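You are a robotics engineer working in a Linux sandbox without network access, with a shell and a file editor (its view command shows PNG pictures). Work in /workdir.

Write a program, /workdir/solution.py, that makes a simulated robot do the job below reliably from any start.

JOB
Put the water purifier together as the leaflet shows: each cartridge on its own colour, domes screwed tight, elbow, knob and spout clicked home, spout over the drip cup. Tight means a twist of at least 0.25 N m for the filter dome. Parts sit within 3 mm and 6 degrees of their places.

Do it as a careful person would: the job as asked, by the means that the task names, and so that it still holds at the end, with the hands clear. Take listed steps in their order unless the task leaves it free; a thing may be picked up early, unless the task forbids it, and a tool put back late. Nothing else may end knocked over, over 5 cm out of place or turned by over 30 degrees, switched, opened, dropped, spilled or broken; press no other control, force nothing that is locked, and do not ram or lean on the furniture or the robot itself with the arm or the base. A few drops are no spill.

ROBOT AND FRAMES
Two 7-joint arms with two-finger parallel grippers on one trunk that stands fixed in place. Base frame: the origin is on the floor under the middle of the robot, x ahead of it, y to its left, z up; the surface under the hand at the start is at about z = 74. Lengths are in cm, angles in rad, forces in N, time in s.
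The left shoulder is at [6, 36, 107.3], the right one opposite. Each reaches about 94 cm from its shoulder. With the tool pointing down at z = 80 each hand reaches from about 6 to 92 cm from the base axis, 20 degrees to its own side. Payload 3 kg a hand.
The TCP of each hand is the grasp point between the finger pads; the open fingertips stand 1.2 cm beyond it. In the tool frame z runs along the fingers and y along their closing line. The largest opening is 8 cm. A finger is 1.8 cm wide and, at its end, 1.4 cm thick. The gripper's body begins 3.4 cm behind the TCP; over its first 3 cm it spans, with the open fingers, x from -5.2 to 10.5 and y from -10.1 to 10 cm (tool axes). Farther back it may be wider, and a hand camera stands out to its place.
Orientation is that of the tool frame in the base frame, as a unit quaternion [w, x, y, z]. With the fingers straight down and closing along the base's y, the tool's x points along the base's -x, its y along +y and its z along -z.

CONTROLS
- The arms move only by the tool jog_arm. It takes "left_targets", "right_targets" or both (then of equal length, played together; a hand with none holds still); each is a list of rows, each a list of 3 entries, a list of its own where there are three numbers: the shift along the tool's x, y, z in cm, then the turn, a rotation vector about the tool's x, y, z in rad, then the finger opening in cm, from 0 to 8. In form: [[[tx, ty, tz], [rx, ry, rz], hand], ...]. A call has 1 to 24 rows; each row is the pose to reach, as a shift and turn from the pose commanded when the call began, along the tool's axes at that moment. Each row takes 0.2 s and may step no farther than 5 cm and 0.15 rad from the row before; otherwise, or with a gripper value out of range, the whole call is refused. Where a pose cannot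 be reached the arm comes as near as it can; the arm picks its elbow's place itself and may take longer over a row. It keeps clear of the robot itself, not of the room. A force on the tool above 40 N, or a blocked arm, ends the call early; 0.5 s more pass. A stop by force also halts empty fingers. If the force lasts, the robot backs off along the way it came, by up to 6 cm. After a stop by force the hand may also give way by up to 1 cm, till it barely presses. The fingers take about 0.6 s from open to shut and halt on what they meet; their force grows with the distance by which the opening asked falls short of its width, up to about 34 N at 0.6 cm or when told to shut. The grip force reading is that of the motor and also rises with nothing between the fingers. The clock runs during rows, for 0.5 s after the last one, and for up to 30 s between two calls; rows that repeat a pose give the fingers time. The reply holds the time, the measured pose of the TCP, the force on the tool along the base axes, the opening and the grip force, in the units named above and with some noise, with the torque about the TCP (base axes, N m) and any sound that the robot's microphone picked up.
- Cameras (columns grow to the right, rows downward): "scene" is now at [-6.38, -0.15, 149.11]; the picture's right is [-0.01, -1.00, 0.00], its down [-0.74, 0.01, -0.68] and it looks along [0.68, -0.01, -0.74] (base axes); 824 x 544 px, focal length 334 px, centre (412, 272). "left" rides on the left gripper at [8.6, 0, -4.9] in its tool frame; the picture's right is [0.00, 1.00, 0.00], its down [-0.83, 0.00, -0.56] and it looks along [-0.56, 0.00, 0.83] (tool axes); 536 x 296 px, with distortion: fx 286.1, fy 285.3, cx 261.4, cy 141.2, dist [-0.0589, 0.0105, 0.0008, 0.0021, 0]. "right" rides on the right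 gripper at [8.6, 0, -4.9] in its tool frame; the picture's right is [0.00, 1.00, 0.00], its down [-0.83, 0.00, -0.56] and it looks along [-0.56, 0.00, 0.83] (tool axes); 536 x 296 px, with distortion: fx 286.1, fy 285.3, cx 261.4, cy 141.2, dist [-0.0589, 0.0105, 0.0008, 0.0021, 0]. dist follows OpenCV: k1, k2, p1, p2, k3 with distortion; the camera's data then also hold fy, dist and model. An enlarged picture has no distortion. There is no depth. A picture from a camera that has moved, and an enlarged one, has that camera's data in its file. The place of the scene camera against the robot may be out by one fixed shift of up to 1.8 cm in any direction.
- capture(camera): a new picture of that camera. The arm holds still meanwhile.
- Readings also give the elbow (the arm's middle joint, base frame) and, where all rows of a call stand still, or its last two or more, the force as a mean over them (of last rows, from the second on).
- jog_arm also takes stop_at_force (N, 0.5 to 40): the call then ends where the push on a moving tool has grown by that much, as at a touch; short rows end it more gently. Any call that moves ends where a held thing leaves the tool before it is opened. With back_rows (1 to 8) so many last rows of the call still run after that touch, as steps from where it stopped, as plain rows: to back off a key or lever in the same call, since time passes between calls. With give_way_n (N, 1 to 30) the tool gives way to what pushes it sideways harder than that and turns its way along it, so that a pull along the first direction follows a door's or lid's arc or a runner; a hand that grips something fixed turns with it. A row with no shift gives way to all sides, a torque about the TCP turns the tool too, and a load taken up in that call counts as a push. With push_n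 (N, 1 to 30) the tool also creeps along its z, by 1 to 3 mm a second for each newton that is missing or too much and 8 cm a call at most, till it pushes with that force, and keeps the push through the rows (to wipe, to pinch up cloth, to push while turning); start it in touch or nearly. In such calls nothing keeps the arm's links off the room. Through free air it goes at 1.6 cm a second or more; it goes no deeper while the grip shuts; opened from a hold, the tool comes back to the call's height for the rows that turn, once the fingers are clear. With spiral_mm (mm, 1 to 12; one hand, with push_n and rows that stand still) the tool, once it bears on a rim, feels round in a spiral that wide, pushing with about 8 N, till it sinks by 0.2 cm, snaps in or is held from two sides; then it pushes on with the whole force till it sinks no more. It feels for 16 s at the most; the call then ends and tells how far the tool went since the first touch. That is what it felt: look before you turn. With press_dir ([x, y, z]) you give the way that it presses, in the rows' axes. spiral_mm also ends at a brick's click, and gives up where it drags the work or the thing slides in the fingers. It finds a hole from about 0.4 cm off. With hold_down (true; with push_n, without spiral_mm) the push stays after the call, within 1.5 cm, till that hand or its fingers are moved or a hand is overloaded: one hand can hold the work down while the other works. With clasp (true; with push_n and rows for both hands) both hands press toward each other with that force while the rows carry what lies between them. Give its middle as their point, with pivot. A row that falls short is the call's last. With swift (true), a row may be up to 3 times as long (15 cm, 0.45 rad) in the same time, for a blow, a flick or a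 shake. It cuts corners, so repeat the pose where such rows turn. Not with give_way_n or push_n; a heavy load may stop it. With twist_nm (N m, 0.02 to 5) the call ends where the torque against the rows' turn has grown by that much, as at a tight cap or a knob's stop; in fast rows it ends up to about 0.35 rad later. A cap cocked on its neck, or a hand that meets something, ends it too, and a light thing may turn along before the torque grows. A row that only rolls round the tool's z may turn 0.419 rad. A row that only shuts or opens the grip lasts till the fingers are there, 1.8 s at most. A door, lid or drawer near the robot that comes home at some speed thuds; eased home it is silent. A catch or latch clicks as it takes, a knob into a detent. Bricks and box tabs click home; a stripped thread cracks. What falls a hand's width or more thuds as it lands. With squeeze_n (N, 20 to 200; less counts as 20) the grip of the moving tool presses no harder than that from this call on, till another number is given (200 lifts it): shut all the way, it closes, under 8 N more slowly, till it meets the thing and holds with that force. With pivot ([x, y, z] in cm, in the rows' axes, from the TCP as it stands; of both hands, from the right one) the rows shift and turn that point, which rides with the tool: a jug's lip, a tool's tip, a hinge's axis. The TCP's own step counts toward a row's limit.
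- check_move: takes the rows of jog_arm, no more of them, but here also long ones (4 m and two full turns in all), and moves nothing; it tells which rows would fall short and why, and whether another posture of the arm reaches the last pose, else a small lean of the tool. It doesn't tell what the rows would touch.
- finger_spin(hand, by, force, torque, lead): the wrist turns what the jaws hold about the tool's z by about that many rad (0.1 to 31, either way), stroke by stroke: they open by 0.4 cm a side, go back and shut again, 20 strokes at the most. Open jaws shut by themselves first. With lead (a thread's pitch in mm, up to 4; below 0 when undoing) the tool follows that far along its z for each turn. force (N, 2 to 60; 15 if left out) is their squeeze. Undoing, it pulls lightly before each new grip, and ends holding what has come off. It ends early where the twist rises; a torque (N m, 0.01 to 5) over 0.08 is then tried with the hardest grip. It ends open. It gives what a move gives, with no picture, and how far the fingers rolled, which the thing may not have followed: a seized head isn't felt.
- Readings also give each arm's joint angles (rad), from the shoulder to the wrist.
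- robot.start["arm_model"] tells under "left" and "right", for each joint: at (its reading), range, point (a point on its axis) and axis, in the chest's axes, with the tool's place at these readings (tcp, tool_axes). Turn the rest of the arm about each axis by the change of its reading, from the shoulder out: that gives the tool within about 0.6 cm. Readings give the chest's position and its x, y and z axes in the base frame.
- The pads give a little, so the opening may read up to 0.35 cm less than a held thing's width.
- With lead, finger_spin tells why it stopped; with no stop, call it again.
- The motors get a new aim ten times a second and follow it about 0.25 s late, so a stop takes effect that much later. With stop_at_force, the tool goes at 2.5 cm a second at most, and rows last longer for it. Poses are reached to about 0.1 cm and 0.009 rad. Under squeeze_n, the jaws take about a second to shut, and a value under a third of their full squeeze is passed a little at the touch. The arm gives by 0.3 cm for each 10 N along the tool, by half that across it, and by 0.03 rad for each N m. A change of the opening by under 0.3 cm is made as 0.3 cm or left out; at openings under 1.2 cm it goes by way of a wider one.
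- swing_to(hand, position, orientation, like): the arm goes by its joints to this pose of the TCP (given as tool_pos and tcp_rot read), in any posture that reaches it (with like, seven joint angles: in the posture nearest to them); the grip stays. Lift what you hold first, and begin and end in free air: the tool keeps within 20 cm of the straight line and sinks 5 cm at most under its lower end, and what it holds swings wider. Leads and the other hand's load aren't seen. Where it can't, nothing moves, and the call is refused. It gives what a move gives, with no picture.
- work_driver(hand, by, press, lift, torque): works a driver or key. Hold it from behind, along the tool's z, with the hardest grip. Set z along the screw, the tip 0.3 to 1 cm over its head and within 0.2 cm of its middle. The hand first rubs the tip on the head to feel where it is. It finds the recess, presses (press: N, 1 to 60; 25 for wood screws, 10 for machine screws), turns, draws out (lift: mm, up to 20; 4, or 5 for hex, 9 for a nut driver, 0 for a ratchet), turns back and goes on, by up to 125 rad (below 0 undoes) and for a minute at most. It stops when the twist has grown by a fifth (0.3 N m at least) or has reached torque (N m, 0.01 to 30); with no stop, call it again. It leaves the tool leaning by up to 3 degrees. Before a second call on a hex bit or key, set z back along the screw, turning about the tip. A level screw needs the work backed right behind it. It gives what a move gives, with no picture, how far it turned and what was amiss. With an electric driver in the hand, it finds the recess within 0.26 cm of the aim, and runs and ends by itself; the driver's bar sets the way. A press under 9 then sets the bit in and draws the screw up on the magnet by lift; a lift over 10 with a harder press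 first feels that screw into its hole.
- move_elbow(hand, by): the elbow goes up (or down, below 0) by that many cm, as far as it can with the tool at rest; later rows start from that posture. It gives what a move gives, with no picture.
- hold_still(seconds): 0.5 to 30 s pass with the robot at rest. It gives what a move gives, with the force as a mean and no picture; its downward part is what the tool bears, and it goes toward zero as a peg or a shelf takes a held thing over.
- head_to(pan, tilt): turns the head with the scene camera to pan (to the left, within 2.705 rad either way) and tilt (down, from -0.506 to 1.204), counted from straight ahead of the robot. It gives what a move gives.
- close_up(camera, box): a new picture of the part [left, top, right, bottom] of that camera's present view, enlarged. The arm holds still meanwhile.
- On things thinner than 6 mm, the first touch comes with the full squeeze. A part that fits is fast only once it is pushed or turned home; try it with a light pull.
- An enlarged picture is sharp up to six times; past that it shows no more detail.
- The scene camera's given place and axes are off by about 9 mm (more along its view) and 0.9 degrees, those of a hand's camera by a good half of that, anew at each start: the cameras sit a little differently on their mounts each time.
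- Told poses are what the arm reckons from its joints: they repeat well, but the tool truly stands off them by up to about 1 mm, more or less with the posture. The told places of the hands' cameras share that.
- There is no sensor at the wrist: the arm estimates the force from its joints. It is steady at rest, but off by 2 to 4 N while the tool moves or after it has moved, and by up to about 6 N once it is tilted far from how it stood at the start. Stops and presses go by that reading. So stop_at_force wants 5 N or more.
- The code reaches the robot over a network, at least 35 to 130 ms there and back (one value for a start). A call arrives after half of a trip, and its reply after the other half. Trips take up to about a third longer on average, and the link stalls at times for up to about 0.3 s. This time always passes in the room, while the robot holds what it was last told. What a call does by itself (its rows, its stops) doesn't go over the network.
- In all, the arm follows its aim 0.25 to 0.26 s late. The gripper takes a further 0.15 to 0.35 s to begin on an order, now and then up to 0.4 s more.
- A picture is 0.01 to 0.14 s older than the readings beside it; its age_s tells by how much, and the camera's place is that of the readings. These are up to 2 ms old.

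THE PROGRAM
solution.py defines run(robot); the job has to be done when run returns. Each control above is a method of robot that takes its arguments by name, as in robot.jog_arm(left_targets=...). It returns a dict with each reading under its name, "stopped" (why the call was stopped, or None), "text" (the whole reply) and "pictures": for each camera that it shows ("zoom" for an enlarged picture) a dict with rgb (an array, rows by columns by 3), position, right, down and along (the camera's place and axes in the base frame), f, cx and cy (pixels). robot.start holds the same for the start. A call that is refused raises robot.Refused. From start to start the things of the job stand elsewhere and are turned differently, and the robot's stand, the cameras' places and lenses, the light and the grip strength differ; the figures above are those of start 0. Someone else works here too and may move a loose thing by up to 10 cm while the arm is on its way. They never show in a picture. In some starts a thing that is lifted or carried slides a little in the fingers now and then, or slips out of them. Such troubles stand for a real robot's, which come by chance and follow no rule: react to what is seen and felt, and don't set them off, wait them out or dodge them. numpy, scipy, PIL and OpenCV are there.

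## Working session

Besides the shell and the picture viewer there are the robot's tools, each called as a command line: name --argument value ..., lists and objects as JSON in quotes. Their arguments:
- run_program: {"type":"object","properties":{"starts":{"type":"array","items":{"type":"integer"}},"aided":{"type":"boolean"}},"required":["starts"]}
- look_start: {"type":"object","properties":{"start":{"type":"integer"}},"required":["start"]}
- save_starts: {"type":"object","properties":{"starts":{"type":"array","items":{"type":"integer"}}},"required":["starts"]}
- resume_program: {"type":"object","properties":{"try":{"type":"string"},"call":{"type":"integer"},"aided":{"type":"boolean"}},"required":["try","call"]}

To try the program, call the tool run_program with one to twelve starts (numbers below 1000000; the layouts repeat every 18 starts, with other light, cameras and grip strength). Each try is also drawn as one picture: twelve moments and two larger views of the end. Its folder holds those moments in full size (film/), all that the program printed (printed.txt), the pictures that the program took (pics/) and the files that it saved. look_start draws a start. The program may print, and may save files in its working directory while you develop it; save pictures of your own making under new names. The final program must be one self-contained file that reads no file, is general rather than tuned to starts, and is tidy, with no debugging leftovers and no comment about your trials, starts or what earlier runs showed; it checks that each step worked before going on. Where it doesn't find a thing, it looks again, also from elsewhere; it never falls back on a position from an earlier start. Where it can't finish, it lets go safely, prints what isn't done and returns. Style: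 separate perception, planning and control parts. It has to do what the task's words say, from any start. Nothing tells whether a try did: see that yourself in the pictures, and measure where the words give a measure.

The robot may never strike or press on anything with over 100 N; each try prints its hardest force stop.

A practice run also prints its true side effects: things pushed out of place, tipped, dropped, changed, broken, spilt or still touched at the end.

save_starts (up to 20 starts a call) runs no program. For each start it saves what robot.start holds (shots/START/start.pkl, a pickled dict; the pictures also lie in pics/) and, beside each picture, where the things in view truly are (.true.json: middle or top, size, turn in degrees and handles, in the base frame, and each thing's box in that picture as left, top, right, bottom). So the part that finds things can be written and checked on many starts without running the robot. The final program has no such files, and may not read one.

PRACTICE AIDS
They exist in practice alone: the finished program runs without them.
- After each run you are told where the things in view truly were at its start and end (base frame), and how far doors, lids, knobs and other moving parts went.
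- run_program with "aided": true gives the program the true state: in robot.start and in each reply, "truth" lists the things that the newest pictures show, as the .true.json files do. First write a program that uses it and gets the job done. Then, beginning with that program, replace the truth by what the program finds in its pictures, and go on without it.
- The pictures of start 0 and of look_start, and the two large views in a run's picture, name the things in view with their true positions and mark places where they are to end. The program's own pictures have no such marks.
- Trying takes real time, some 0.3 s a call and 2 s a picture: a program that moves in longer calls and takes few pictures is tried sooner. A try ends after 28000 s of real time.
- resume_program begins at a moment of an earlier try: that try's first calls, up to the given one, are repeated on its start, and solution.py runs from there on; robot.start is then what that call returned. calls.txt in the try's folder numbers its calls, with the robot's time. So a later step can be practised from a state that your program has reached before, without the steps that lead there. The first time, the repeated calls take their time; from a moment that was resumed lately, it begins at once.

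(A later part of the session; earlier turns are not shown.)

```bash
cd /workdir && cat src/d_view.py src/e_fit.py
```

```text
# ======================================================================================
# Perception: pictures
# ======================================================================================

DEPTH_STEP = 4          # pixels to a cell of a view's depth map
DECK_TONE = (0.72, -0.58, 0.13)
EDGE_WAYS = 8           # directions that edges are sorted into


def tones_of(rgb):
    """Brightness, warmth and greenness of colours; light and exposure only shift them."""
    red, green, blue = np.moveaxis(np.log(np.asarray(rgb, np.float32) + 6), -1, 0)
    return np.stack([(red + green + blue) / 3, red - blue, green - 0.7 * red - 0.3 * blue], -1)


class Camera:
    """What has been learnt about one camera: how it sits on its mount and how it tints the table."""

    def __init__(self, shift=0.5, tilt=0.01):
        self.mount_error, self.mount_spread = np.eye(4), np.repeat([shift, tilt], 3)
        self.table_tone = None


class View:
    """One picture, with its camera's pose and the robot's body as it stood then."""

    def __init__(self, picture, camera, body=()):
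        self.camera = camera
        self.rgb = np.asarray(picture["rgb"])
        self.height, self.width = self.rgb.shape[:2]
        self.f, self.middle = picture["f"], np.array([picture["cx"], picture["cy"]]) - 0.5
        axes = np.column_stack([picture["right"], picture["down"], picture["along"]])
        self.told = pose(picture["position"], turn(turn_vector(axes)))
        smooth = cv2.GaussianBlur(self.rgb.astype(np.float32), (0, 0), 0.9)
        self.contrast = np.log(smooth + 0.25 * smooth.mean() + 4)
        self.tones = tones_of(smooth)
        self.depth = np.full((self.height // DEPTH_STEP + 1, self.width // DEPTH_STEP + 1), np.inf, np.float32)
        self.edge_maps, self.layers = {}, {}
        self.table_tone = self.gauged_tone()
        self.body_depth = self.depth.copy()
        self.body_depth, self.layers = self.cover(body).depth.copy(), {}

    def gauged_tone(self):
        """The tone that the table has at this picture's exposure."""
        tones, known = self.tones[::6, ::6].reshape(-1, 3), self.camera.table_tone
        if known is None:
            return None
        for offset, least in (((0, 0, 0), 0.03), (DECK_TONE, 0.05)):
            alike = np.all(np.abs(tones - known - offset)[:, 1:] < (0.16, 0.03), 1)
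            if alike.mean() > least:
                return np.float32([np.median(tones[alike, 0]) - offset[0], *known[1:]])
        return np.float32([tones[:, 0].mean() - 0.2, *known[1:]])

    def learn_table_tone(self, points):
        """Takes the commonest tone at the points for the table's."""
        tones, seen = self.tones_at(points)
        tones = tones[seen][spread_over(600, seen.sum())]
        alike = np.all(np.abs(tones[:, None] - tones) < (0.4, 0.12, 0.025), -1)
        self.table_tone = self.camera.table_tone = np.median(tones[alike[alike.sum(1).argmax()]], 0)

    @property
    def frame(self):
        return self.told @ self.camera.mount_error

    @property
    def eye(self):
        return self.frame[:3, 3]

    def scale_at(self, point):
        """Pixels to the centimetre."""
        return self.f / max(apply(inverse(self.frame), point)[2], 1.0)

    def project(self, points):
        """Pixels and depths of points."""
        local = apply(inverse(self.frame), points)
        depth = np.maximum(local[..., 2], 1e-3)
        return local[..., :2] / depth[..., None] * self.f + self.middle, depth

    def cells(self, pixels, depth, slack=0.7):
        """Rows and columns of pixels, and whether a point at that depth shows there."""
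        column, row = (np.clip(pixels[..., i] + 0.5, 0, top - 1).astype(np.int32)
                       for i, top in enumerate((self.width, self.height)))
        inside = (column > 1) & (column < self.width - 2) & (row > 1) & (row < self.height - 2) & (depth > 1)
        return row, column, inside & (depth < self.depth[row // DEPTH_STEP, column // DEPTH_STEP] + slack)

    def shows(self, points):
        return self.cells(*self.project(points))[2]

    def tones_at(self, points):
        """The tones where the points lie in the picture, and which of the points show."""
        row, column, seen = self.cells(*self.project(points))
        return self.tones[row, column], seen

    def edges(self):
        """For each pixel how clear an edge runs through it (0 to 255), and twice the angle across it."""
        stretch, shear = np.zeros((2, self.height, self.width), np.float32)
        for channel in cv2.split(self.contrast):
            across, down = (cv2.Sobel(channel, cv2.CV_32F, *order, scale=1 / 8) for order in ((1, 0), (0, 1)))
            stretch += across * across - down * down
            shear += 2 * across * down
        strength = np.sqrt(np.hypot(stretch, shear))
        crest = strength >= 0.8 * cv2.dilate(strength, np.ones((3, 3), np.uint8))
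        return (ramp(strength, 0.02, 0.07) * crest * 255).astype(np.uint8), np.arctan2(shear, stretch)

    def edge_map(self, reach):
        """For each direction and pixel, how clear an edge runs that way within so many pixels."""
        reach = int(np.clip(2 ** np.round(np.log2(max(reach, 1))), 1, 16))
        if reach not in self.edge_maps:
            clear, angle = self.edges
            disc = cv2.getStructuringElement(cv2.MORPH_ELLIPSE, (2 * (reach // 2) + 1,) * 2)
            maps = []
            for way in np.float32(np.arange(EDGE_WAYS) * 2 * np.pi / EDGE_WAYS):
                along = (clear * ramp(-np.cos(angle - way), 0.45, 0.85)).astype(np.uint8)
                near = cv2.dilate(along, disc)
                maps.append(cv2.addWeighted(cv2.blur(near, (reach // 2 * 2 + 1,) * 2), 0.7,
                                            cv2.blur(cv2.dilate(near, disc, iterations=2), (3, 3)), 0.3, 0))
            self.edge_maps[reach] = np.stack(maps)
        return self.edge_maps[reach]

    def layer(self, solid):
        """The window of the depth map that a solid covers, and its depths there."""
        local = inverse(solid.frame) @ self.frame
        key = np.round(np.r_[local[:3].ravel(), solid.half], 3).tobytes()
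        if key not in self.layers:
            axes = 2 if solid.half[2] else 3
            half = solid.half + solid.radius * (np.arange(3) < axes)
            pixels, depth = self.project(apply(solid.frame, half * np.array(list(itertools.product((-1, 1), repeat=3)))))
            limit = self.depth.shape[::-1]
            low, high = (np.clip(ends, 0, limit).astype(int)
                         for ends in (pixels.min(0) / DEPTH_STEP - 1, pixels.max(0) / DEPTH_STEP + 2))
            high = high if depth.max() > 0.01 else low
            u, v = np.meshgrid(*((np.arange(low[i], high[i]) * DEPTH_STEP + 1.5 - self.middle[i]) / self.f for i in (0, 1)))
            eye, rays = local[:3, 3], np.stack([u, v, np.ones_like(u)], -1) @ local[:3, :3].T + 1e-9
            first, second = (-half - eye) / rays, (half - eye) / rays
            enter, leave = np.minimum(first, second).max(-1), np.maximum(first, second).min(-1)
            if solid.radius:
                a, b = np.sum(rays[..., :axes] ** 2, -1), rays[..., :axes] @ eye[:axes]
                root = np.sqrt(np.maximum(b * b - a * (eye[:axes] @ eye[:axes] - solid.radius ** 2), 0))
                enter, leave = np.maximum(enter, (-b - root) / a), np.minimum(leave, (-b + root) / a)
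            self.layers[key] = (np.s_[low[1]:high[1], low[0]:high[0]],
                                np.where((enter < leave) & (enter > 0), enter, np.inf).astype(np.float32))
        return self.layers[key]

    def cover(self, solids=(), claimed=()):
        """From now on the robot and the solids hide what lies behind them, and claimed solids all that overlaps them."""
        self.depth[:] = self.body_depth
        for solid in solids:
            window, depths = self.layer(solid)
            np.minimum(self.depth[window], depths, out=self.depth[window])
        for solid in claimed:
            window, depths = self.layer(solid)
            self.depth[window][np.isfinite(depths)] = 0
        return self


def stitched(whole, tiles):
    """Enlarged pictures of one view joined into one, each brought to the exposure of the whole."""
    zoom = tiles[0]["f"] / whole["f"]
    corners = np.array([[-tile["cx"], -tile["cy"]] for tile in tiles])
    origin = corners.min(0)
    width, height = (corners.max(0) - origin).astype(int) + tiles[0]["rgb"].shape[1::-1]

    def warped(picture, scale, border):
        shift = -origin - scale * np.array([picture["cx"], picture["cy"]]) + (scale - 1) / 2
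        matrix = np.column_stack([np.eye(2) * scale, shift])
        return cv2.warpAffine(np.asarray(picture["rgb"]), matrix, (width, height), borderMode=border)

    joined = warped(whole, zoom, cv2.BORDER_REPLICATE)
    reference = joined.copy()
    for tile, corner in zip(tiles, corners):
        left, top = np.ceil(corner - origin).astype(int) + 2
        window = np.s_[top:top + tile["rgb"].shape[0] - 5, left:left + tile["rgb"].shape[1] - 5]
        part = warped(tile, tile["f"] / tiles[0]["f"], cv2.BORDER_REPLICATE)[window]
        gain = np.median((reference[window][::5, ::5].sum(-1) + 1.0) / (part[::5, ::5].sum(-1) + 1.0))
        joined[window] = cv2.convertScaleAbs(part, alpha=gain)
    return dict(tiles[0], rgb=joined, cx=-origin[0], cy=-origin[1])
# ======================================================================================
# Perception: matching shapes to pictures
# ======================================================================================

# Lowest and highest brightness, warmth and greenness of each colour, counted from the table's.
TONE_RANGES = {
    "white": ((0.25, -0.6, 0.06), (3.0, -0.1, 0.2)),
    "black": ((-5.0, -0.7, 0.04), (-0.42, 0.15, 0.2)),
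    "slate": ((-5.0, -0.7, 0.04), (0.3, 0.15, 0.2)),
    "orange": ((-2.0, 0.5, -0.22), (1.0, 3.0, 0.04)),
    "blue": ((-2.0, -4.0, 0.08), (0.7, -0.9, 1.0)),
    "red": ((-2.0, 0.3, -1.0), (0.7, 2.0, -0.26)),
    "deck": ((0.3, -0.8, 0.08), (1.2, -0.48, 0.2)),
    "wood": ((-0.1, 0.0, 0.055), (0.7, 0.6, 0.13)),
    "metal": ((-2.0, -0.6, 0.08), (2.0, 0.3, 0.3)),
    "glass": ((-0.6, -0.65, 0.06), (0.5, -0.15, 0.25)),
    "felt": ((-0.2, -0.35, 0.06), (0.6, 0.05, 0.15)),
    "table": ((-0.9, -0.2, -0.05), (0.35, 0.3, 0.025)),
}
TONE_LOW, TONE_HIGH = (np.array([TONE_RANGES[colour][end] for colour in COLOURS], np.float32) for end in (0, 1))
SHEEN = np.float32([{"metal": 0.7, "glass": 0.5, "white": 0.2}.get(colour, 0) for colour in COLOURS])   # takes any tone
TONE_SLACK = np.array([0.25, 0.12, 0.035], np.float32)

GROUPS = np.r_[np.arange(0, EDGE_COUNT + 1, 16), EDGE_COUNT + SKIN_COUNT, EDGE_COUNT + SKIN_COUNT + HALO_COUNT]

Match = namedtuple("Match", "pose score share")       # share: how much of the shape was in sight
Sightings = namedtuple("Sightings", "view points planes weights")
RANDOM = np.random.default_rng(0)


def likeness(view, tones, colours):
    """How well tones from the view fit colours (given by their numbers), from 0 to 1."""
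    tones = tones - view.table_tone
    outside = np.maximum(TONE_LOW[colours] - tones, tones - TONE_HIGH[colours]) / TONE_SLACK
    return np.clip(1 - np.maximum(np.maximum(outside[..., 0], outside[..., 1]), outside[..., 2]), 0, 1)


def evidence(shape, poses, view, tolerance):
    """For each pose the support by each sector of the edges, by skin and by halo, and the share of each that is in sight."""
    template, poses = shape.as_seen(poses, view.eye)
    local = (inverse(view.frame) @ poses).astype(np.float32)
    points = local[:, :3, :3] @ template.points + local[:, :3, 3:]
    tangents = local[:, :3, :3] @ template.tangents
    depth = np.maximum(points[:, 2], 1e-3)
    flat = points[:, :2] / depth[:, None]
    row, column, seen = view.cells(np.moveaxis(flat, 1, 2) * np.float32(view.f) + view.middle.astype(np.float32), depth)
    run = tangents[:, :2] - flat[:, :, :EDGE_COUNT] * tangents[:, 2:]
    way = np.round(np.arctan2(run[:, 1], run[:, 0]) * (EDGE_WAYS / np.pi)).astype(np.int32) % EDGE_WAYS
    edges = view.edge_map(np.hypot(tolerance, shape.blur) * view.f / np.median(local[:, 2, 3].clip(5)))
    support = np.empty(seen.shape, np.float32)
    support[:, :EDGE_COUNT] = edges[way, row[:, :EDGE_COUNT], column[:, :EDGE_COUNT]] / np.float32(255)
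    support[:, EDGE_COUNT:] = likeness(view, view.tones[row[:, EDGE_COUNT:], column[:, EDGE_COUNT:]], template.colours)
    support[:, EDGE_COUNT:] = np.maximum(np.abs(support[:, EDGE_COUNT:] - (np.arange(SKIN_COUNT + HALO_COUNT) >= SKIN_COUNT)),
                                         SHEEN[template.colours])
    return np.stack([np.add.reduceat(values, GROUPS[:-1], 1, np.float32) / np.diff(GROUPS) for values in (support * seen, seen)])


def scores(shape, poses, views, tolerance):
    """How well each pose fits the views (0 to 1), and how much of the shape the best view has in sight."""
    total, share = np.zeros((2, len(poses), len(GROUPS) - 1)), np.zeros(len(poses))
    for view, start in itertools.product(views, range(0, len(poses), 2000)):
        some = np.s_[start:start + 2000]
        found = evidence(shape, poses[some], view, tolerance)
        total[:, some] += found
        share[some] = np.maximum(share[some], found[1, :, :-2].mean(1))
    doubt = 0.08 * len(views) + 0.3 * (1 - share[:, None])
    *sectors, skin, halo = ((total[0] + doubt * (0.3, 0.3, 0.3, 0.3, 0.3, 0.4, 0.7)) / (total[1] + doubt)).T
    edges = np.exp(np.mean(np.log(np.add(sectors, 0.03)), 0)) - 0.03
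    return edges * (0.15 + 0.85 * skin) * (0.6 + 0.4 * halo), share


def distinct(shape, poses, values, count, apart):
    """The best poses that differ from each other by that much at some point of the shape."""
    probes = shape.centre + shape.size * np.array([EZ, -EZ] + ([] if shape.fold > 1 else [EX]))
    order = np.argsort(-values)
    marks, chosen = apply(poses[order], probes), []
    while len(order) and len(chosen) < count:
        chosen.append(order[0])
        keep = norm(marks - marks[0]).max(1) > apart
        order, marks = order[keep], marks[keep]
    return poses[chosen]


def climb(shape, poses, views, spread, tolerances, crowd=100):
    """Improves each pose by sampling round it; the spread gives shifts and turns along the base's axes."""
    spread = np.asarray(spread, float)
    centres = apply(poses, shape.centre)[:, None]
    mean, sigma = np.zeros((len(poses), 1, 6)), np.tile(spread, (len(poses), 1, 1))
    rows, best = np.arange(len(poses))[:, None], np.zeros((len(poses), 1, 6))
    for tolerance in tolerances:
        steps = np.concatenate([best, mean, mean + sigma * RANDOM.normal(size=(len(poses), crowd, 6))], 1)
        tried = nudged(poses[:, None], steps, centres)
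        values = scores(shape, tried.reshape(-1, 4, 4), views, tolerance)[0]
        values = values.reshape(steps.shape[:2]) * (1 - 0.004 * np.sum((steps / (spread + 1e-9)) ** 2, -1))
        order = np.argsort(-values, 1)
        elite = steps[rows, order[:, :crowd // 10]]
        best, mean = elite[:, :1], elite.mean(1, keepdims=True)
        sigma = 0.75 * elite.std(1, keepdims=True) + 0.2 * sigma
    return tried[rows[:, 0], order[:, 0]]


def sightings(shape, frame, view, reach):
    """Finds the shape's edges in the view, within reach of where the pose puts them."""
    edges = shape.outline(apply(inverse(frame), view.eye))
    edges = edges[(edges[:, 6] > 0) & view.shows(apply(frame, edges[:, :3]))]
    if len(edges) < 6:
        return Sightings(view, np.zeros((0, 3)), np.zeros((0, 3)), np.zeros(0))
    pixels, depth = view.project(apply(frame, edges[:, :3]))
    along = unit(view.project(apply(frame, edges[:, :3] + 0.01 * edges[:, 3:6]))[0] - pixels)
    across, scale = along[:, ::-1] * (1, -1), view.f / np.median(depth)
    span = max(2.0, reach * scale)
    offsets, profile = np.arange(-span - 1, span + 1.01, 0.5), 0
    for shift in (-2, -1, 0, 1, 2):
        grid = (pixels[:, None] + offsets[:, None] * across[:, None] + shift * along[:, None]).astype(np.float32)
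        profile += cv2.remap(view.contrast, grid[..., 0], grid[..., 1], cv2.INTER_LINEAR, None, cv2.BORDER_REPLICATE)
    slope = norm(profile[:, 2:] - profile[:, :-2]) / 5
    before, crest, after = slope[:, :-2], slope[:, 1:-1], slope[:, 2:]
    merit = np.sqrt(crest) * np.exp(-(offsets[2:-2] / span) ** 2) * ((crest >= after) & (crest > before))
    pick = np.arange(len(edges)), merit.argmax(1)
    fine = 0.25 * (before - after)[pick] / np.minimum((before - 2 * crest + after)[pick], -1e-9)
    found = pixels + (offsets[2:-2][pick[1]] + np.clip(fine, -0.5, 0.5))[:, None] * across
    planes = unit(np.cross(np.column_stack([(found - view.middle) / view.f, np.ones(len(found))]),
                           np.column_stack([along, np.zeros(len(found))])))
    weights = ramp(crest[pick], 0.012, 0.05) * (merit[pick] > 0)
    return Sightings(view, edges[:, :3], planes, weights / (0.02 + 0.6 / scale) ** 2 * min(1, 50 / len(edges)))


def misses(frame, seen):
    """By how many cm the shape's edges miss the edges that were seen."""
    return np.sum(apply(inverse(seen.view.frame) @ frame, seen.points) * seen.planes, -1)


def offset_of(frame, reference, centre):
    """The shift of the centre and the turn that lead from the reference to the pose."""
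    return np.r_[apply(frame, centre) - apply(reference, centre), turn_vector(frame[:3, :3] @ reference[:3, :3].T)]


def adjust(shape, frame, all_seen, prior, spread, tolerance, camera=None):
    """The pose that best explains the sightings; with a camera, its mount's error is found as well."""
    stiffness = 1 / np.maximum(np.r_[spread, camera.mount_spread if camera else np.zeros(6)], 1e-5) ** 2
    for softness in (3, 2, 1, 1):
        centre = apply(frame, shape.centre)
        drift = offset_of(camera.mount_error, np.eye(4), np.zeros(3)) if camera else np.zeros(6)
        normal, pull = np.diag(stiffness), -stiffness * np.r_[offset_of(frame, prior, shape.centre), drift]
        for seen in all_seen:
            points, planes = apply(frame, seen.points), seen.planes @ seen.view.frame[:3, :3].T
            told_points, told_planes = (vectors @ seen.view.told[:3, :3] for vectors in (points - seen.view.eye, planes))
            mine = seen.view.camera is camera
            rows = np.hstack([planes, np.cross(points - centre, planes),
                              -told_planes * mine, -np.cross(told_points, told_planes) * mine])
            miss = misses(frame, seen)
            weights = seen.weights / (1 + (miss / (softness * max(tolerance, 0.7 / seen.view.scale_at(centre)))) ** 2) ** 2
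            normal, pull = normal + rows.T @ (rows * weights[:, None]), pull - rows.T @ (weights * miss)
        step = np.linalg.solve(normal, pull)
        frame = nudged(frame, step[:6], centre)
        if camera:
            camera.mount_error = nudged(camera.mount_error, step[6:])
    return frame


def refine(shape, frame, views, spread, prior=None, reaches=(0.25, 0.15, 0.08, 0.06), camera=None):
    """Fits the pose finely to the edges in the views; it may stray from the prior by about the spread."""
    prior = frame if prior is None else prior
    for reach in reaches:
        all_seen = [sightings(shape, frame, view, reach) for view in views]
        frame = adjust(shape, frame, all_seen, prior, spread, reach / 3, camera)
    return frame


def snugness(shape, frame, views):
    """The share of the shape's edges that lie right on an edge in the views."""
    hits = []
    for view in views:
        seen = sightings(shape, frame, view, 0.25)
        tolerance = max(0.05 + shape.blur / 4, 0.8 / view.scale_at(frame[:3, 3]))
        hits += list((np.abs(misses(frame, seen)) < tolerance) & (seen.weights > 0))
    return np.mean(hits or [0])


def judged(shape, frame, views, tolerance=0.1):
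    score, share = scores(shape, frame[None], views, tolerance)
    return Match(frame, float(score[0]), float(share[0]))


def best_fit(shape, guesses, views, spread, count=4):
    """The best match that grows from the best few of the guesses, which may be off by the spread."""
    coarse = max(1.2 * spread[0], 0.15)
    values = scores(shape, guesses, views, coarse)[0]
    tolerances = np.geomspace(coarse, 0.12, 5 if coarse < 0.6 else 7)
    starts = climb(shape, distinct(shape, guesses, values, count, 0.6 + 0.1 * shape.size), views, spread, tolerances)
    values = scores(shape, starts, views, 0.12)[0]
    fits = [refine(shape, start, views, 1.5 * np.asarray(spread)) for start in starts[values >= 0.8 * values.max()]]
    return max((judged(shape, frame, views) for frame in fits), key=lambda match: match.score)
```

```bash
cd /workdir && cat src/f_arm.py src/g_world.py
```

```text
# ======================================================================================
# The arms: kinematics, and the balls that wrap them
# ======================================================================================

CAMERA_MOUNT = pose((8.6, 0, -4.9), np.array([(0, 1, 0), (-0.8265, 0, -0.563), (-0.563, 0, 0.8265)]).T)
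EASY_POSTURE = np.array([0, 0.1, 0, 2.1, 0, 1.0, -0.8])
JOINT_WEIGHTS = np.array([1.0, 1.0, 1.0, 0.8, 0.5, 0.5, 0.35])

# Balls in the tool's frame as x, y, z and radius: the gripper's body, its block, the camera and the wrist.
HAND_BALLS = np.array([(0, y, -5.6, 2.25) for y in np.linspace(-8.3, 8.3, 11)]
                      + [(0, y, -7.6, 3.2) for y in np.linspace(-7.3, 7.3, 7)]
                      + [(-4.2, y, z, 1.25) for y in (-0.8, 0.8) for z in (-5.9, -7.6)]
                      + [(8.76, 0, -5.15, 1.9), (6.5, 0, -7.0, 1.3), (4.5, 0, -8.5, 1.6), (0, 0, -13, 4.8)]
                      + [(0, y, -12.6, 2.6) for y in (-6.5, 6.5)])
# Balls of one finger, with y counted from its pad.
FINGER_BALLS = np.array([(x, y, 0.9, 0.33) for x in (-0.6, 0, 0.6) for y in (0.33, 1.05)]
                        + [(x, 0.72, 0.0, 0.72) for x in (-0.25, 0.25)]
                        + [(0, 1.0, -1.1, 1.0), (0, 1.45, -2.3, 1.25)])


def gripper_balls(opening):
    """The balls of both fingers and of the hand in the tool's frame, for one opening or for each of several."""
    finger = FINGER_BALLS + np.multiply.outer(opening, [(0, 0.5, 0, 0)])
    body = np.broadcast_to(HAND_BALLS, np.shape(opening) + HAND_BALLS.shape)
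    return np.concatenate([finger, finger * (1, -1, 1, 1), body], -2)


def finger_solids(tool, opening):
    """The fingers as the hand's own camera sees them."""
    solids = []
    for side in (tool, tool @ spin(np.pi)):
        pad = side @ pose((0, opening / 2, 0))
        solids += [cuboid((-0.95, 0, -0.8), (0.95, 1.45, 1.25), pad), cuboid((-1.1, 0.3, -3.4), (1.1, 2.4, -0.8), pad)]
    return solids


def pose_errors(wanted, actual):
    """Shifts in m and turns in rad from the actual poses to the wanted ones."""
    twist = wanted[..., :3, :3] @ np.swapaxes(actual[..., :3, :3], -1, -2)
    sine = (twist - np.swapaxes(twist, -1, -2))[..., (2, 0, 1), (1, 2, 0)] / 2
    angle = np.arctan2(norm(sine), (np.trace(twist, axis1=-2, axis2=-1) - 1) / 2)
    return np.concatenate([(wanted - actual)[..., :3, 3] / 100, unit(sine) * angle[..., None]], -1)


class Arm:
    """One arm's kinematics. Postures are seven joint angles, or stacks of them."""

    def __init__(self, model, chest, inward):
        self.at, self.limits = np.array(model["at"]), np.array(model["range"]).T
        self.points, self.axes = apply(chest, model["point"]), unit(model["axis"]) @ chest[:3, :3].T
        self.tool_at = chest @ pose(model["tcp"], turn(turn_vector(np.transpose(model["tool_axes"]))))
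        self.screws = np.zeros((7, 4, 4))
        self.screws[:, :3, :3] = np.cross(np.eye(3), self.axes[:, None])
        self.screws[:, :3, 3] = np.cross(self.points, self.axes)
        self.shoulder = self.points[0]
        self.column = [cylinder(8.0, -34, 6, pose(self.shoulder)), cylinder(11.0, -34, -26, pose(self.shoulder))]
        self.links, self.balls = self.wrapping(inward)

    def wrapping(self, inward):
        """The balls round the arm at the model's posture, and the link that carries each."""
        shoulder, _, upper, elbow, wrist, _, flange = self.points
        back = unit((elbow - wrist) @ self.axes[4] * self.axes[4])
        panel, up = self.axes[5] * np.sign(self.axes[5] @ inward), -self.tool_at[:3, 2]
        balls = [(0, shoulder + side * self.axes[1], 6.3) for side in (-7, 7)]
        balls += [(1, shoulder + share * (upper - shoulder), 6.3) for share in (0.4, 0.6, 0.8)]
        balls += [(2, elbow + side * self.axes[3], 6.3) for side in (-5.5, 0, 5.5)]
        balls += [(4, wrist + far * back + side * panel, radius) for far, side, radius in
                  ((32, 0, 6.3), (26, 0, 6.0), (21, 2, 6.0), (16, 6, 4.8), (11, 8.5, 4.3), (6, 9, 4.3), (0, 8, 5.4))]
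        balls += [(5, wrist, 5.4), (5, flange + 14.2 * up, 5.2), (5, flange + 9 * up, 5.2)]
        return np.array([link for link, _, _ in balls]), np.array([(*centre, radius) for _, centre, radius in balls])

    def motions(self, postures):
        """How each link has moved from the model's posture."""
        angles = (postures - self.at)[..., None, None]
        motions = np.eye(4) + np.sin(angles) * self.screws + (1 - np.cos(angles)) * (self.screws @ self.screws)
        for joint in range(1, 7):
            motions[..., joint, :, :] = motions[..., joint - 1, :, :] @ motions[..., joint, :, :]
        return motions

    def tool(self, postures):
        return self.motions(postures)[..., 6, :, :] @ self.tool_at

    def ball_centres(self, postures):
        motions = self.motions(postures)[..., self.links, :3, :]
        return (motions[..., :3] @ self.balls[:, :3, None])[..., 0] + motions[..., 3]

    def body(self, posture, opening=None):
        """The arm as solids; given the opening, with its gripper."""
        balls = [ball(*pair) for pair in zip(self.ball_centres(posture), self.balls[:, 3])]
        if opening is not None:
            balls += carried(self.tool(posture), [ball(row[:3], row[3]) for row in gripper_balls(opening)])
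        return balls + self.column

    def freedom(self, postures):
        """How far the nearest joint is from its limit, or the arm from being stretched."""
        return np.minimum(np.minimum(postures - self.limits[0], self.limits[1] - postures).min(-1), postures[..., 3] - 0.5)

    def solve(self, tools, postures, rounds=25, easing=0):
        """Moves the postures by least steps to the tool's poses, as the robot does; tells which get there.

        For the first easing rounds the arm also uses its spare freedom to keep its joints off their limits.
        """
        postures = np.array(postures, float)
        for done in range(rounds + 1):
            motions = self.motions(postures)
            actual = motions[..., 6, :, :] @ self.tool_at
            errors = pose_errors(tools, actual)
            if done == rounds or (done >= easing and np.abs(errors).max() < 1e-4):
                break
            axes = (motions[..., :3, :3] @ self.axes[..., None])[..., 0]
            points = (motions[..., :3, :3] @ self.points[..., None])[..., 0] + motions[..., :3, 3]
            rates = np.concatenate([np.cross(axes, actual[..., None, :3, 3] - points) / 100, axes], -1)
            wish = (np.clip(postures, self.limits[0] + 0.45, self.limits[1] - 0.45) - postures)[..., None] * (done < easing)
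            back = np.swapaxes(rates, -1, -2)
            step = (wish + rates @ np.linalg.solve(back @ rates + 1e-4 * np.eye(6), errors[..., None] - back @ wish))[..., 0]
            step /= np.maximum(np.abs(step).max(-1, keepdims=True) / 0.35, 1)
            postures = np.clip(postures + step, *self.limits)
        return postures, norm(errors) < 2e-3

    def follow(self, tools, posture):
        """The postures that the arm takes as its tool passes through the poses, and whether it gets to all of them."""
        postures, arrives = [], True
        for tool in tools:
            posture, there = self.solve(tool, posture, 5)
            postures.append(posture)
            arrives = arrives & there
        return np.array(postures), arrives

    def postures_for(self, tools, swivels=(0.0, -0.7, 0.7, 1.3)):
        """For each swivel of the elbow and each pose a posture, and whether it reaches the pose."""
        seeds = np.tile(EASY_POSTURE, (len(swivels), len(tools), 1))
        reach, swivel = tools[:, :3, 3] - 20 * tools[:, :3, 2] - self.shoulder, np.array(swivels)[:, None]
        seeds[..., 0] = np.sign(self.axes[0, 2]) * np.arctan2(reach[:, 1], reach[:, 0]) + swivel
        seeds[..., 2] = -swivel * np.sign(self.axes[0] @ self.axes[2])
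        twist = np.swapaxes(self.tool(seeds)[..., :3, :3], -1, -2) @ tools[:, :3, :3]
        roll = np.arctan2(twist[..., 1, 0] - twist[..., 0, 1], twist[..., 0, 0] + twist[..., 1, 1])
        seeds[..., 6] += roll * np.sign(self.axes[6] @ self.tool_at[:3, 2])
        return self.solve(tools, np.clip(seeds, self.limits[0] + 0.2, self.limits[1] - 0.2), 22, easing=14)
# ======================================================================================
# Perception: what is known of the table and the things on it
# ======================================================================================

SURE, LIKELY = 0.5, 0.28      # scores of a match
SNUG = 0.46                   # the share of its edges that a close look must bear out


class Thing:
    """A part or a fixture at its pose."""

    def __init__(self, kind, frame, score=1.0):
        self.kind, self.pose, self.score = kind, frame, score
        self.home = None           # once it is fitted: its pose on the base

    @property
    def solids(self):
        return carried(self.pose, self.kind.shape.solids)

    @property
    def centre(self):
        return apply(self.pose, self.kind.shape.centre)


def flat_grid(low, high, step, z=0.0):
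    x, y = np.meshgrid(*(np.arange(low[i], high[i] + 1e-6, step) for i in (0, 1)), indexing="ij")
    return np.stack([x, y, np.full_like(x, z)], -1)


class World:
    def __init__(self):
        self.things = []
        self.table, self.table_bounds = pose((0, 0, TABLE_Z)), np.array([(20.0, -85.0), (115.0, 70.0)])
        self.walls, self.clutter = [], []
        self.paint = {}            # the colour round each neck
        self.mirages = []          # matches that a closer look did not bear out
        self.doubt = 4.0           # how far off all of this may be

    def all_of(self, *kinds):
        return [thing for thing in self.things if thing.kind in kinds]

    def the(self, kind):
        return next(iter(self.all_of(kind)), None)

    @property
    def parts(self):
        return self.all_of(*KIT)

    def missing(self):
        """The kinds of the kit, as often as a part of that kind is still to be found."""
        return [kind for index, kind in enumerate(KIT) if KIT[:index + 1].count(kind) > len(self.all_of(kind))]

    def discard(self, part):
        self.things.remove(part)
        self.mirages.append(part)

    def solids(self, *without):
        return [solid for thing in self.things if thing not in without for solid in thing.solids]

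    def obstacles(self, *without):
        """All that the robot has to keep clear of, but the table top."""
        return self.solids(*without) + self.walls + self.clutter

    def tall_obstacles(self):
        return self.walls + self.clutter + [solid for leaflet in self.all_of(LEAFLET) for solid in leaflet.solids]

    def table_top(self, height=0.0):
        return cuboid((self.table_bounds[0, 0] - 3, -200, -30), (200, 200, height), self.table)

    def slab(self, *without):
        """The table with the room that parts may take up on it."""
        return self.table_top(self.ceiling(*without) - TABLE_Z)

    def ceiling(self, *without):
        """The height of the tallest part."""
        tops = [apply(thing.pose, thing.kind.shape.hull)[:, 2].max() for thing in self.parts if thing not in without]
        return max(tops + [TABLE_Z + DOME_HEIGHT])

    def holes(self):
        return [(thing, thing.pose @ hole) for kind, holes in ((BOARD, BOARD_HOLES), (BLOCK, BLOCK_HOLES))
                for thing in self.all_of(kind) for hole in holes]

    def table_points(self, step, margin=0.0):
        grid = flat_grid(self.table_bounds[0] + margin, self.table_bounds[1] - margin, step)
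        return apply(self.table, grid.reshape(-1, 3))

    def overlap(self, kind, frames, *without):
        """How deep the inside of a part at these poses reaches into the known things."""
        inside = [solid.frame[:3, 3] for solid in kind.shape.solids if solid.frame[2, 3] > 0]
        points = apply(frames, kind.shape.hull if kind is RING else np.array(inside))
        depths = [-distances(solid, points).min(-1) for solid in self.solids(*without)]
        return np.max(depths + [np.zeros(frames.shape[:-2])], 0)


class Ground:
    """The heights of the fixtures' tops over the table."""
    CELL, CORNER = 0.2, np.array([-10.0, -120.0])
    SLOPES = np.array(list(itertools.product((0, -1, 1), repeat=2)))

    def __init__(self, world):
        self.heights = np.zeros((1100, 800), np.float32)
        boxes = [solid for thing in world.all_of(BASE, BOARD, BLOCK) for solid in thing.solids]
        for corners in sorted(map(hull_points, boxes), key=lambda corners: corners[:, 2].max()):
            outline = cv2.convexHull(np.round((corners[:, :2] - self.CORNER) / self.CELL).astype(np.int32))
            cv2.fillConvexPoly(self.heights, outline, float(corners[:, 2].max() - TABLE_Z))

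    def rested(self, shape, frame, spots):
        """A rest pose set down on each spot of the table, lifted and tipped where it comes to lie on a fixture."""
        frames, balance = pose(spots) @ frame, apply(frame, shape.balance)
        hull = apply(frame, shape.hull)
        hull = hull[np.argsort(hull[:, 2])]
        feet = hull[np.unique(np.round(hull[:, :2] * 3.5 / shape.size), axis=0, return_index=True)[1]]
        cells = np.round((spots[:, None, :2] + feet[:, :2] - self.CORNER) / self.CELL).astype(int)
        needed = self.heights[cells[..., 1].clip(0, 1099), cells[..., 0].clip(0, 799)] - feet[:, 2]
        some = np.nonzero(needed.max(1) > 0.1)[0]
        if len(some):
            slopes, rows = np.zeros((len(some), 2)), np.arange(len(some))
            for step in (0.25, 0.15, 0.08, 0.04):
                tried = slopes[:, None] + step * self.SLOPES
                lifts = (needed[some, None] - tried @ (feet - balance)[:, :2].T).max(-1)
                slopes = tried[rows, lifts.argmin(1)]
            steps = np.column_stack([0 * slopes, lifts.min(1), slopes[:, 1], -slopes[:, 0], 0 * rows])
            frames[some] = nudged(frames[some], steps, spots[some] + balance)
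        return frames


def colour_mask(view, colour, reach):
    """At half size, how much the picture has of the colour within so many pixels. Metal shows by its edges."""
    if COLOURS[colour] == "metal":
        return view.edge_map(reach).max(0)[1::2, 1::2] / np.float32(255)
    return cv2.dilate(likeness(view, view.tones[1::2, 1::2], colour), np.ones((int(reach / 2) + 1,) * 2, np.uint8))


def rough_guesses(kind, rests, view, spots, step, ground=None, count=20000):
    """The rest poses on the spots at which the view has most of the kind's colours."""
    shape, scale = kind.shape, view.scale_at(spots.mean(0))
    probes = shape.skin[spread_over(14, len(shape.skin))]
    colours, which = np.unique(probes[:, 3].astype(int), return_inverse=True)
    masks = np.stack([colour_mask(view, colour, 0.8 * step * scale) for colour in colours])
    masks = np.maximum(masks, 0.5 * SHEEN[colours, None, None])
    amount = cv2.blur(masks.max(0) - masks.min(), (int(0.75 * shape.size * scale) + 1,) * 2)
    found = []
    for rest in rests:
        row, column, _ = view.cells(*view.project(spots + apply(rest, shape.centre)))
        near = spots[amount[row // 2 - 1, column // 2 - 1] > 0.05]
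        for frame in kind.headings(rest, min(0.25, 1.4 * step / shape.size)) @ rest:
            frames = ground.rested(shape, frame, near) if ground else pose(near) @ frame
            row, column, seen = view.cells(*view.project(apply(frames, probes[:, :3])))
            values = np.where(seen, masks[which, row // 2 - 1, column // 2 - 1], 0.4).mean(1) * (seen.mean(1) > 0.3)
            best = np.argsort(-values)[:min(np.sum(values > 0.5), count // 8)]
            found.append((values[best], near[best], frames[best]))
    values, places, frames = (np.concatenate(column) for column in zip(*found))
    patches = np.floor(places / (4 * step)) @ (1e6, 1e3, 1)
    order = np.lexsort((-values - 0.02 * RANDOM.random(len(values)), patches))
    rank = np.arange(len(order)) - np.searchsorted(patches[order], patches[order])
    return frames[order[np.argsort((rank + 3) / values[order] ** 4)[:count]]]


def fixture_spread(kind):
    step = 0.08 * kind.shape.size
    return np.array([0.6 * step, 0.6 * step, 0.03, 0, 0, 0.07])


def find_fixture(world, kind, view):
    """Looks for the base, the leaflet or a piece of wood, and enters it."""
    view.cover(claimed=[solid for thing in world.things if thing.kind not in KIT for solid in thing.solids])
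    spots, base = world.table_points(max(0.08 * kind.shape.size, 0.6)), world.the(BASE)
    if base is not None:
        spots = spots[norm(spots - base.centre) < 45]
    guesses = rough_guesses(kind, kind.rests, view, spots, 0.08 * kind.shape.size)
    if kind is LEAFLET:
        guesses = guesses[guesses[:, 0, 2] < -0.5]
    if len(guesses):
        match = best_fit(kind.shape, guesses, [view], fixture_spread(kind), count=6)
        log_match("fixture", kind, match, [view])  # DEV
        if match.score > 0.22:
            world.things.append(Thing(kind, match.pose))
    return world.the(kind)


def find_table(world, view):
    """Fits the table's outline. Walls are taken to stand along its edges, but for the front one."""
    grid = flat_grid((5, -110), (135, 90), 0.5, TABLE_Z).reshape(-1, 3)
    tones, seen = view.cover(claimed=world.solids()).tones_at(grid)
    worth = np.where(seen, likeness(view, tones, COLOURS.index("table")) - 0.4, -0.02)

    def outline(heading):
        places = grid[:, :2] @ turn(heading * EZ)[:2, :2]
        bounds, total = np.array([(45.0, -15.0), (75.0, 25.0)]), 0
        for axis in (0, 1, 0, 1):
            within = (places[:, 1 - axis] > bounds[0, 1 - axis]) & (places[:, 1 - axis] < bounds[1, 1 - axis])
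            sums = np.cumsum(np.bincount(((places[within, axis] + 200) * 4).astype(int), worth[within], 1600))
            last = np.argmax(sums - np.minimum.accumulate(sums))
            first = np.argmin(sums[:last + 1])
            bounds[:, axis], total = np.array([first + 1, last + 1]) / 4 - 200, sums[last] - sums[first]
        return total, heading, bounds

    heading = max(outline(heading)[:2] for heading in np.arange(-0.6, 0.6, 0.04))[1]
    _, heading, bounds = max((outline(heading + change) for change in np.arange(-0.04, 0.04, 0.004)), key=lambda o: o[0])
    world.table, world.table_bounds = pose((0, 0, TABLE_Z)) @ spin(heading), bounds
    (_, right), (back, left) = bounds
    world.walls = [cuboid((-100, right - 30, -30), (back + 30, right, 150), world.table),
                   cuboid((back, right - 30, -30), (back + 30, left + 100, 150), world.table)]


def resting_fit(kind, guesses, views, count=4):
    """The best match near the rest poses; the part is taken to lie otherwise only if that fits much better."""
    sway = min(0.2, 0.8 / kind.shape.size)
    match = best_fit(kind.shape, guesses, views, (0.3, 0.3, 0.02, 0.1 * sway, 0.1 * sway, 0.12), count)
    for _ in range(3 if match.score > 0.2 else 0):
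        leaning = best_fit(kind.shape, match.pose[None], views, (0.25, 0.25, 0.25, sway, sway, 0.1))
        if leaning.score < 1.1 * match.score:
            break
        match = leaning
    return match


def find_parts(world, view, fallen=False):
    """Looks for the parts that are missing, the clearest first, and enters them."""
    step, base, ground, guesses = 0.5, world.the(BASE), Ground(world), {}
    spots = world.table_points(step, -1.0)
    spots = spots[(norm(spots - base.centre) < 70) & (np.abs(view.project(spots)[0] - (view.width / 2, view.height / 2))
                                                      < (0.6 * view.width, 0.7 * view.height)).all(1)]
    for least in (SURE, (SURE + LIKELY) / 2, LIKELY) if len(spots) else ():
        for kind in world.missing():
            claimed = [solid for part in world.parts for solid in part.solids]
            claimed += [cylinder(1.3, -1.4, 0, base.pose @ ELBOW_SOCKET)]
            claimed += clutter_in(world, view) if kind in (GRID, SPOUT) else []
            view.cover(world.solids(*world.parts) + world.walls, claimed)
            if kind not in guesses:
                frames = [rough_guesses(kind, kind.rests if fallen else kind.usual_rests, view, spots, step, ground)]
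                frames += [hole @ kind.headings(tilted(90), 0.12) for _, hole in world.holes() * kind.plug]
                frames = np.concatenate(frames)
                values = scores(kind.shape, frames, [view], 0.4)[0] if len(frames) else np.zeros(0)
                guesses[kind] = frames[np.argsort(-values)[:1500]]
            frames = guesses[kind][world.overlap(kind, guesses[kind]) < 0.3]
            for other in world.all_of(kind) + [mirage for mirage in world.mirages if mirage.kind is kind]:
                frames = frames[norm(apply(frames, kind.shape.centre) - other.centre) > 2.0]
            if len(frames):
                match = resting_fit(kind, frames, [view], 6)
                log_match("find", kind, match, [view])  # DEV
                if match.score > least and match.share > 0.4 and world.overlap(kind, match.pose) < 0.5:
                    world.things.append(Thing(kind, match.pose, match.score * (1 - kind.shape.blur)))


def local_fit(world, thing, views):
    """The best match for a part near where it is thought to be, however it rests."""
    kind, shape, ground = thing.kind, thing.kind.shape, Ground(world)
    sway = min(0.25, 0.8 / shape.size)
    free = best_fit(shape, thing.pose[None], views, (0.3, 0.3, 0.25, sway, sway, sway))
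    spots = flat_grid(thing.centre - 1.2, thing.centre + 1.2, 0.4, TABLE_Z).reshape(-1, 3)
    choices = [(free.score / 1.1, free)]
    for rests, odds in ((kind.usual_rests, 1.0), (kind.rests[len(kind.usual_rests):], 0.7)):
        guesses = [ground.rested(shape, frame, spots) for rest in rests
                   for frame in kind.headings(rest, min(0.25, 0.7 / shape.size)) @ rest]
        guesses += [hole @ kind.headings(tilted(90), 0.08) for _, hole in world.holes() * (kind.plug and odds == 1)
                    if norm(hole[:3, 3] - thing.pose[:3, 3]) < 3]
        if guesses:
            match = resting_fit(kind, np.concatenate(guesses), views)
            choices.append((match.score * odds, match))
    return max(choices, key=lambda choice: choice[0])[1]


def held_fit(shape, frame, view):
    """The match of a part between the pads, which let it shift along them and turn about their closing line."""
    spread = np.array([0.12, 0.04, 0.12, 0.015, 0.04, 0.015])
    near = judged(shape, refine(shape, frame, [view], spread), [view])
    far = best_fit(shape, frame[None], [view], spread * (3, 1.5, 3, 2, 3, 2))
    return far if far.score > 1.15 * near.score else near


def clutter_in(world, view):
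    """Boxes round what else the view shows on the table."""
    step = 1.0
    grid = flat_grid(world.table_bounds[0] + 2, world.table_bounds[1] + (-2, 30), step)
    tones, seen = view.cover(claimed=world.solids()).tones_at(apply(world.table, grid))
    foreign = (seen & (likeness(view, tones, COLOURS.index("table")) < 0.3)).astype(np.uint8)
    foreign = cv2.morphologyEx(cv2.morphologyEx(foreign, cv2.MORPH_CLOSE, np.ones((3, 3), np.uint8)),
                               cv2.MORPH_OPEN, np.ones((6, 6), np.uint8))
    count, labels = cv2.connectedComponents(foreign)
    boxes = []
    for label in range(1, count):
        points = grid[labels == label]
        height = 5.0 if len(points) * step ** 2 < 1000 else 28.0
        for front in np.arange(points[:, 0].min(), points[:, 0].max(), 10):
            strip = points[(points[:, 0] >= front) & (points[:, 0] <= front + 10)]
            boxes.append(cuboid(strip.min(0) - (1, 1, 0), strip.max(0) + (0, 0, height), world.table))
    return boxes
```

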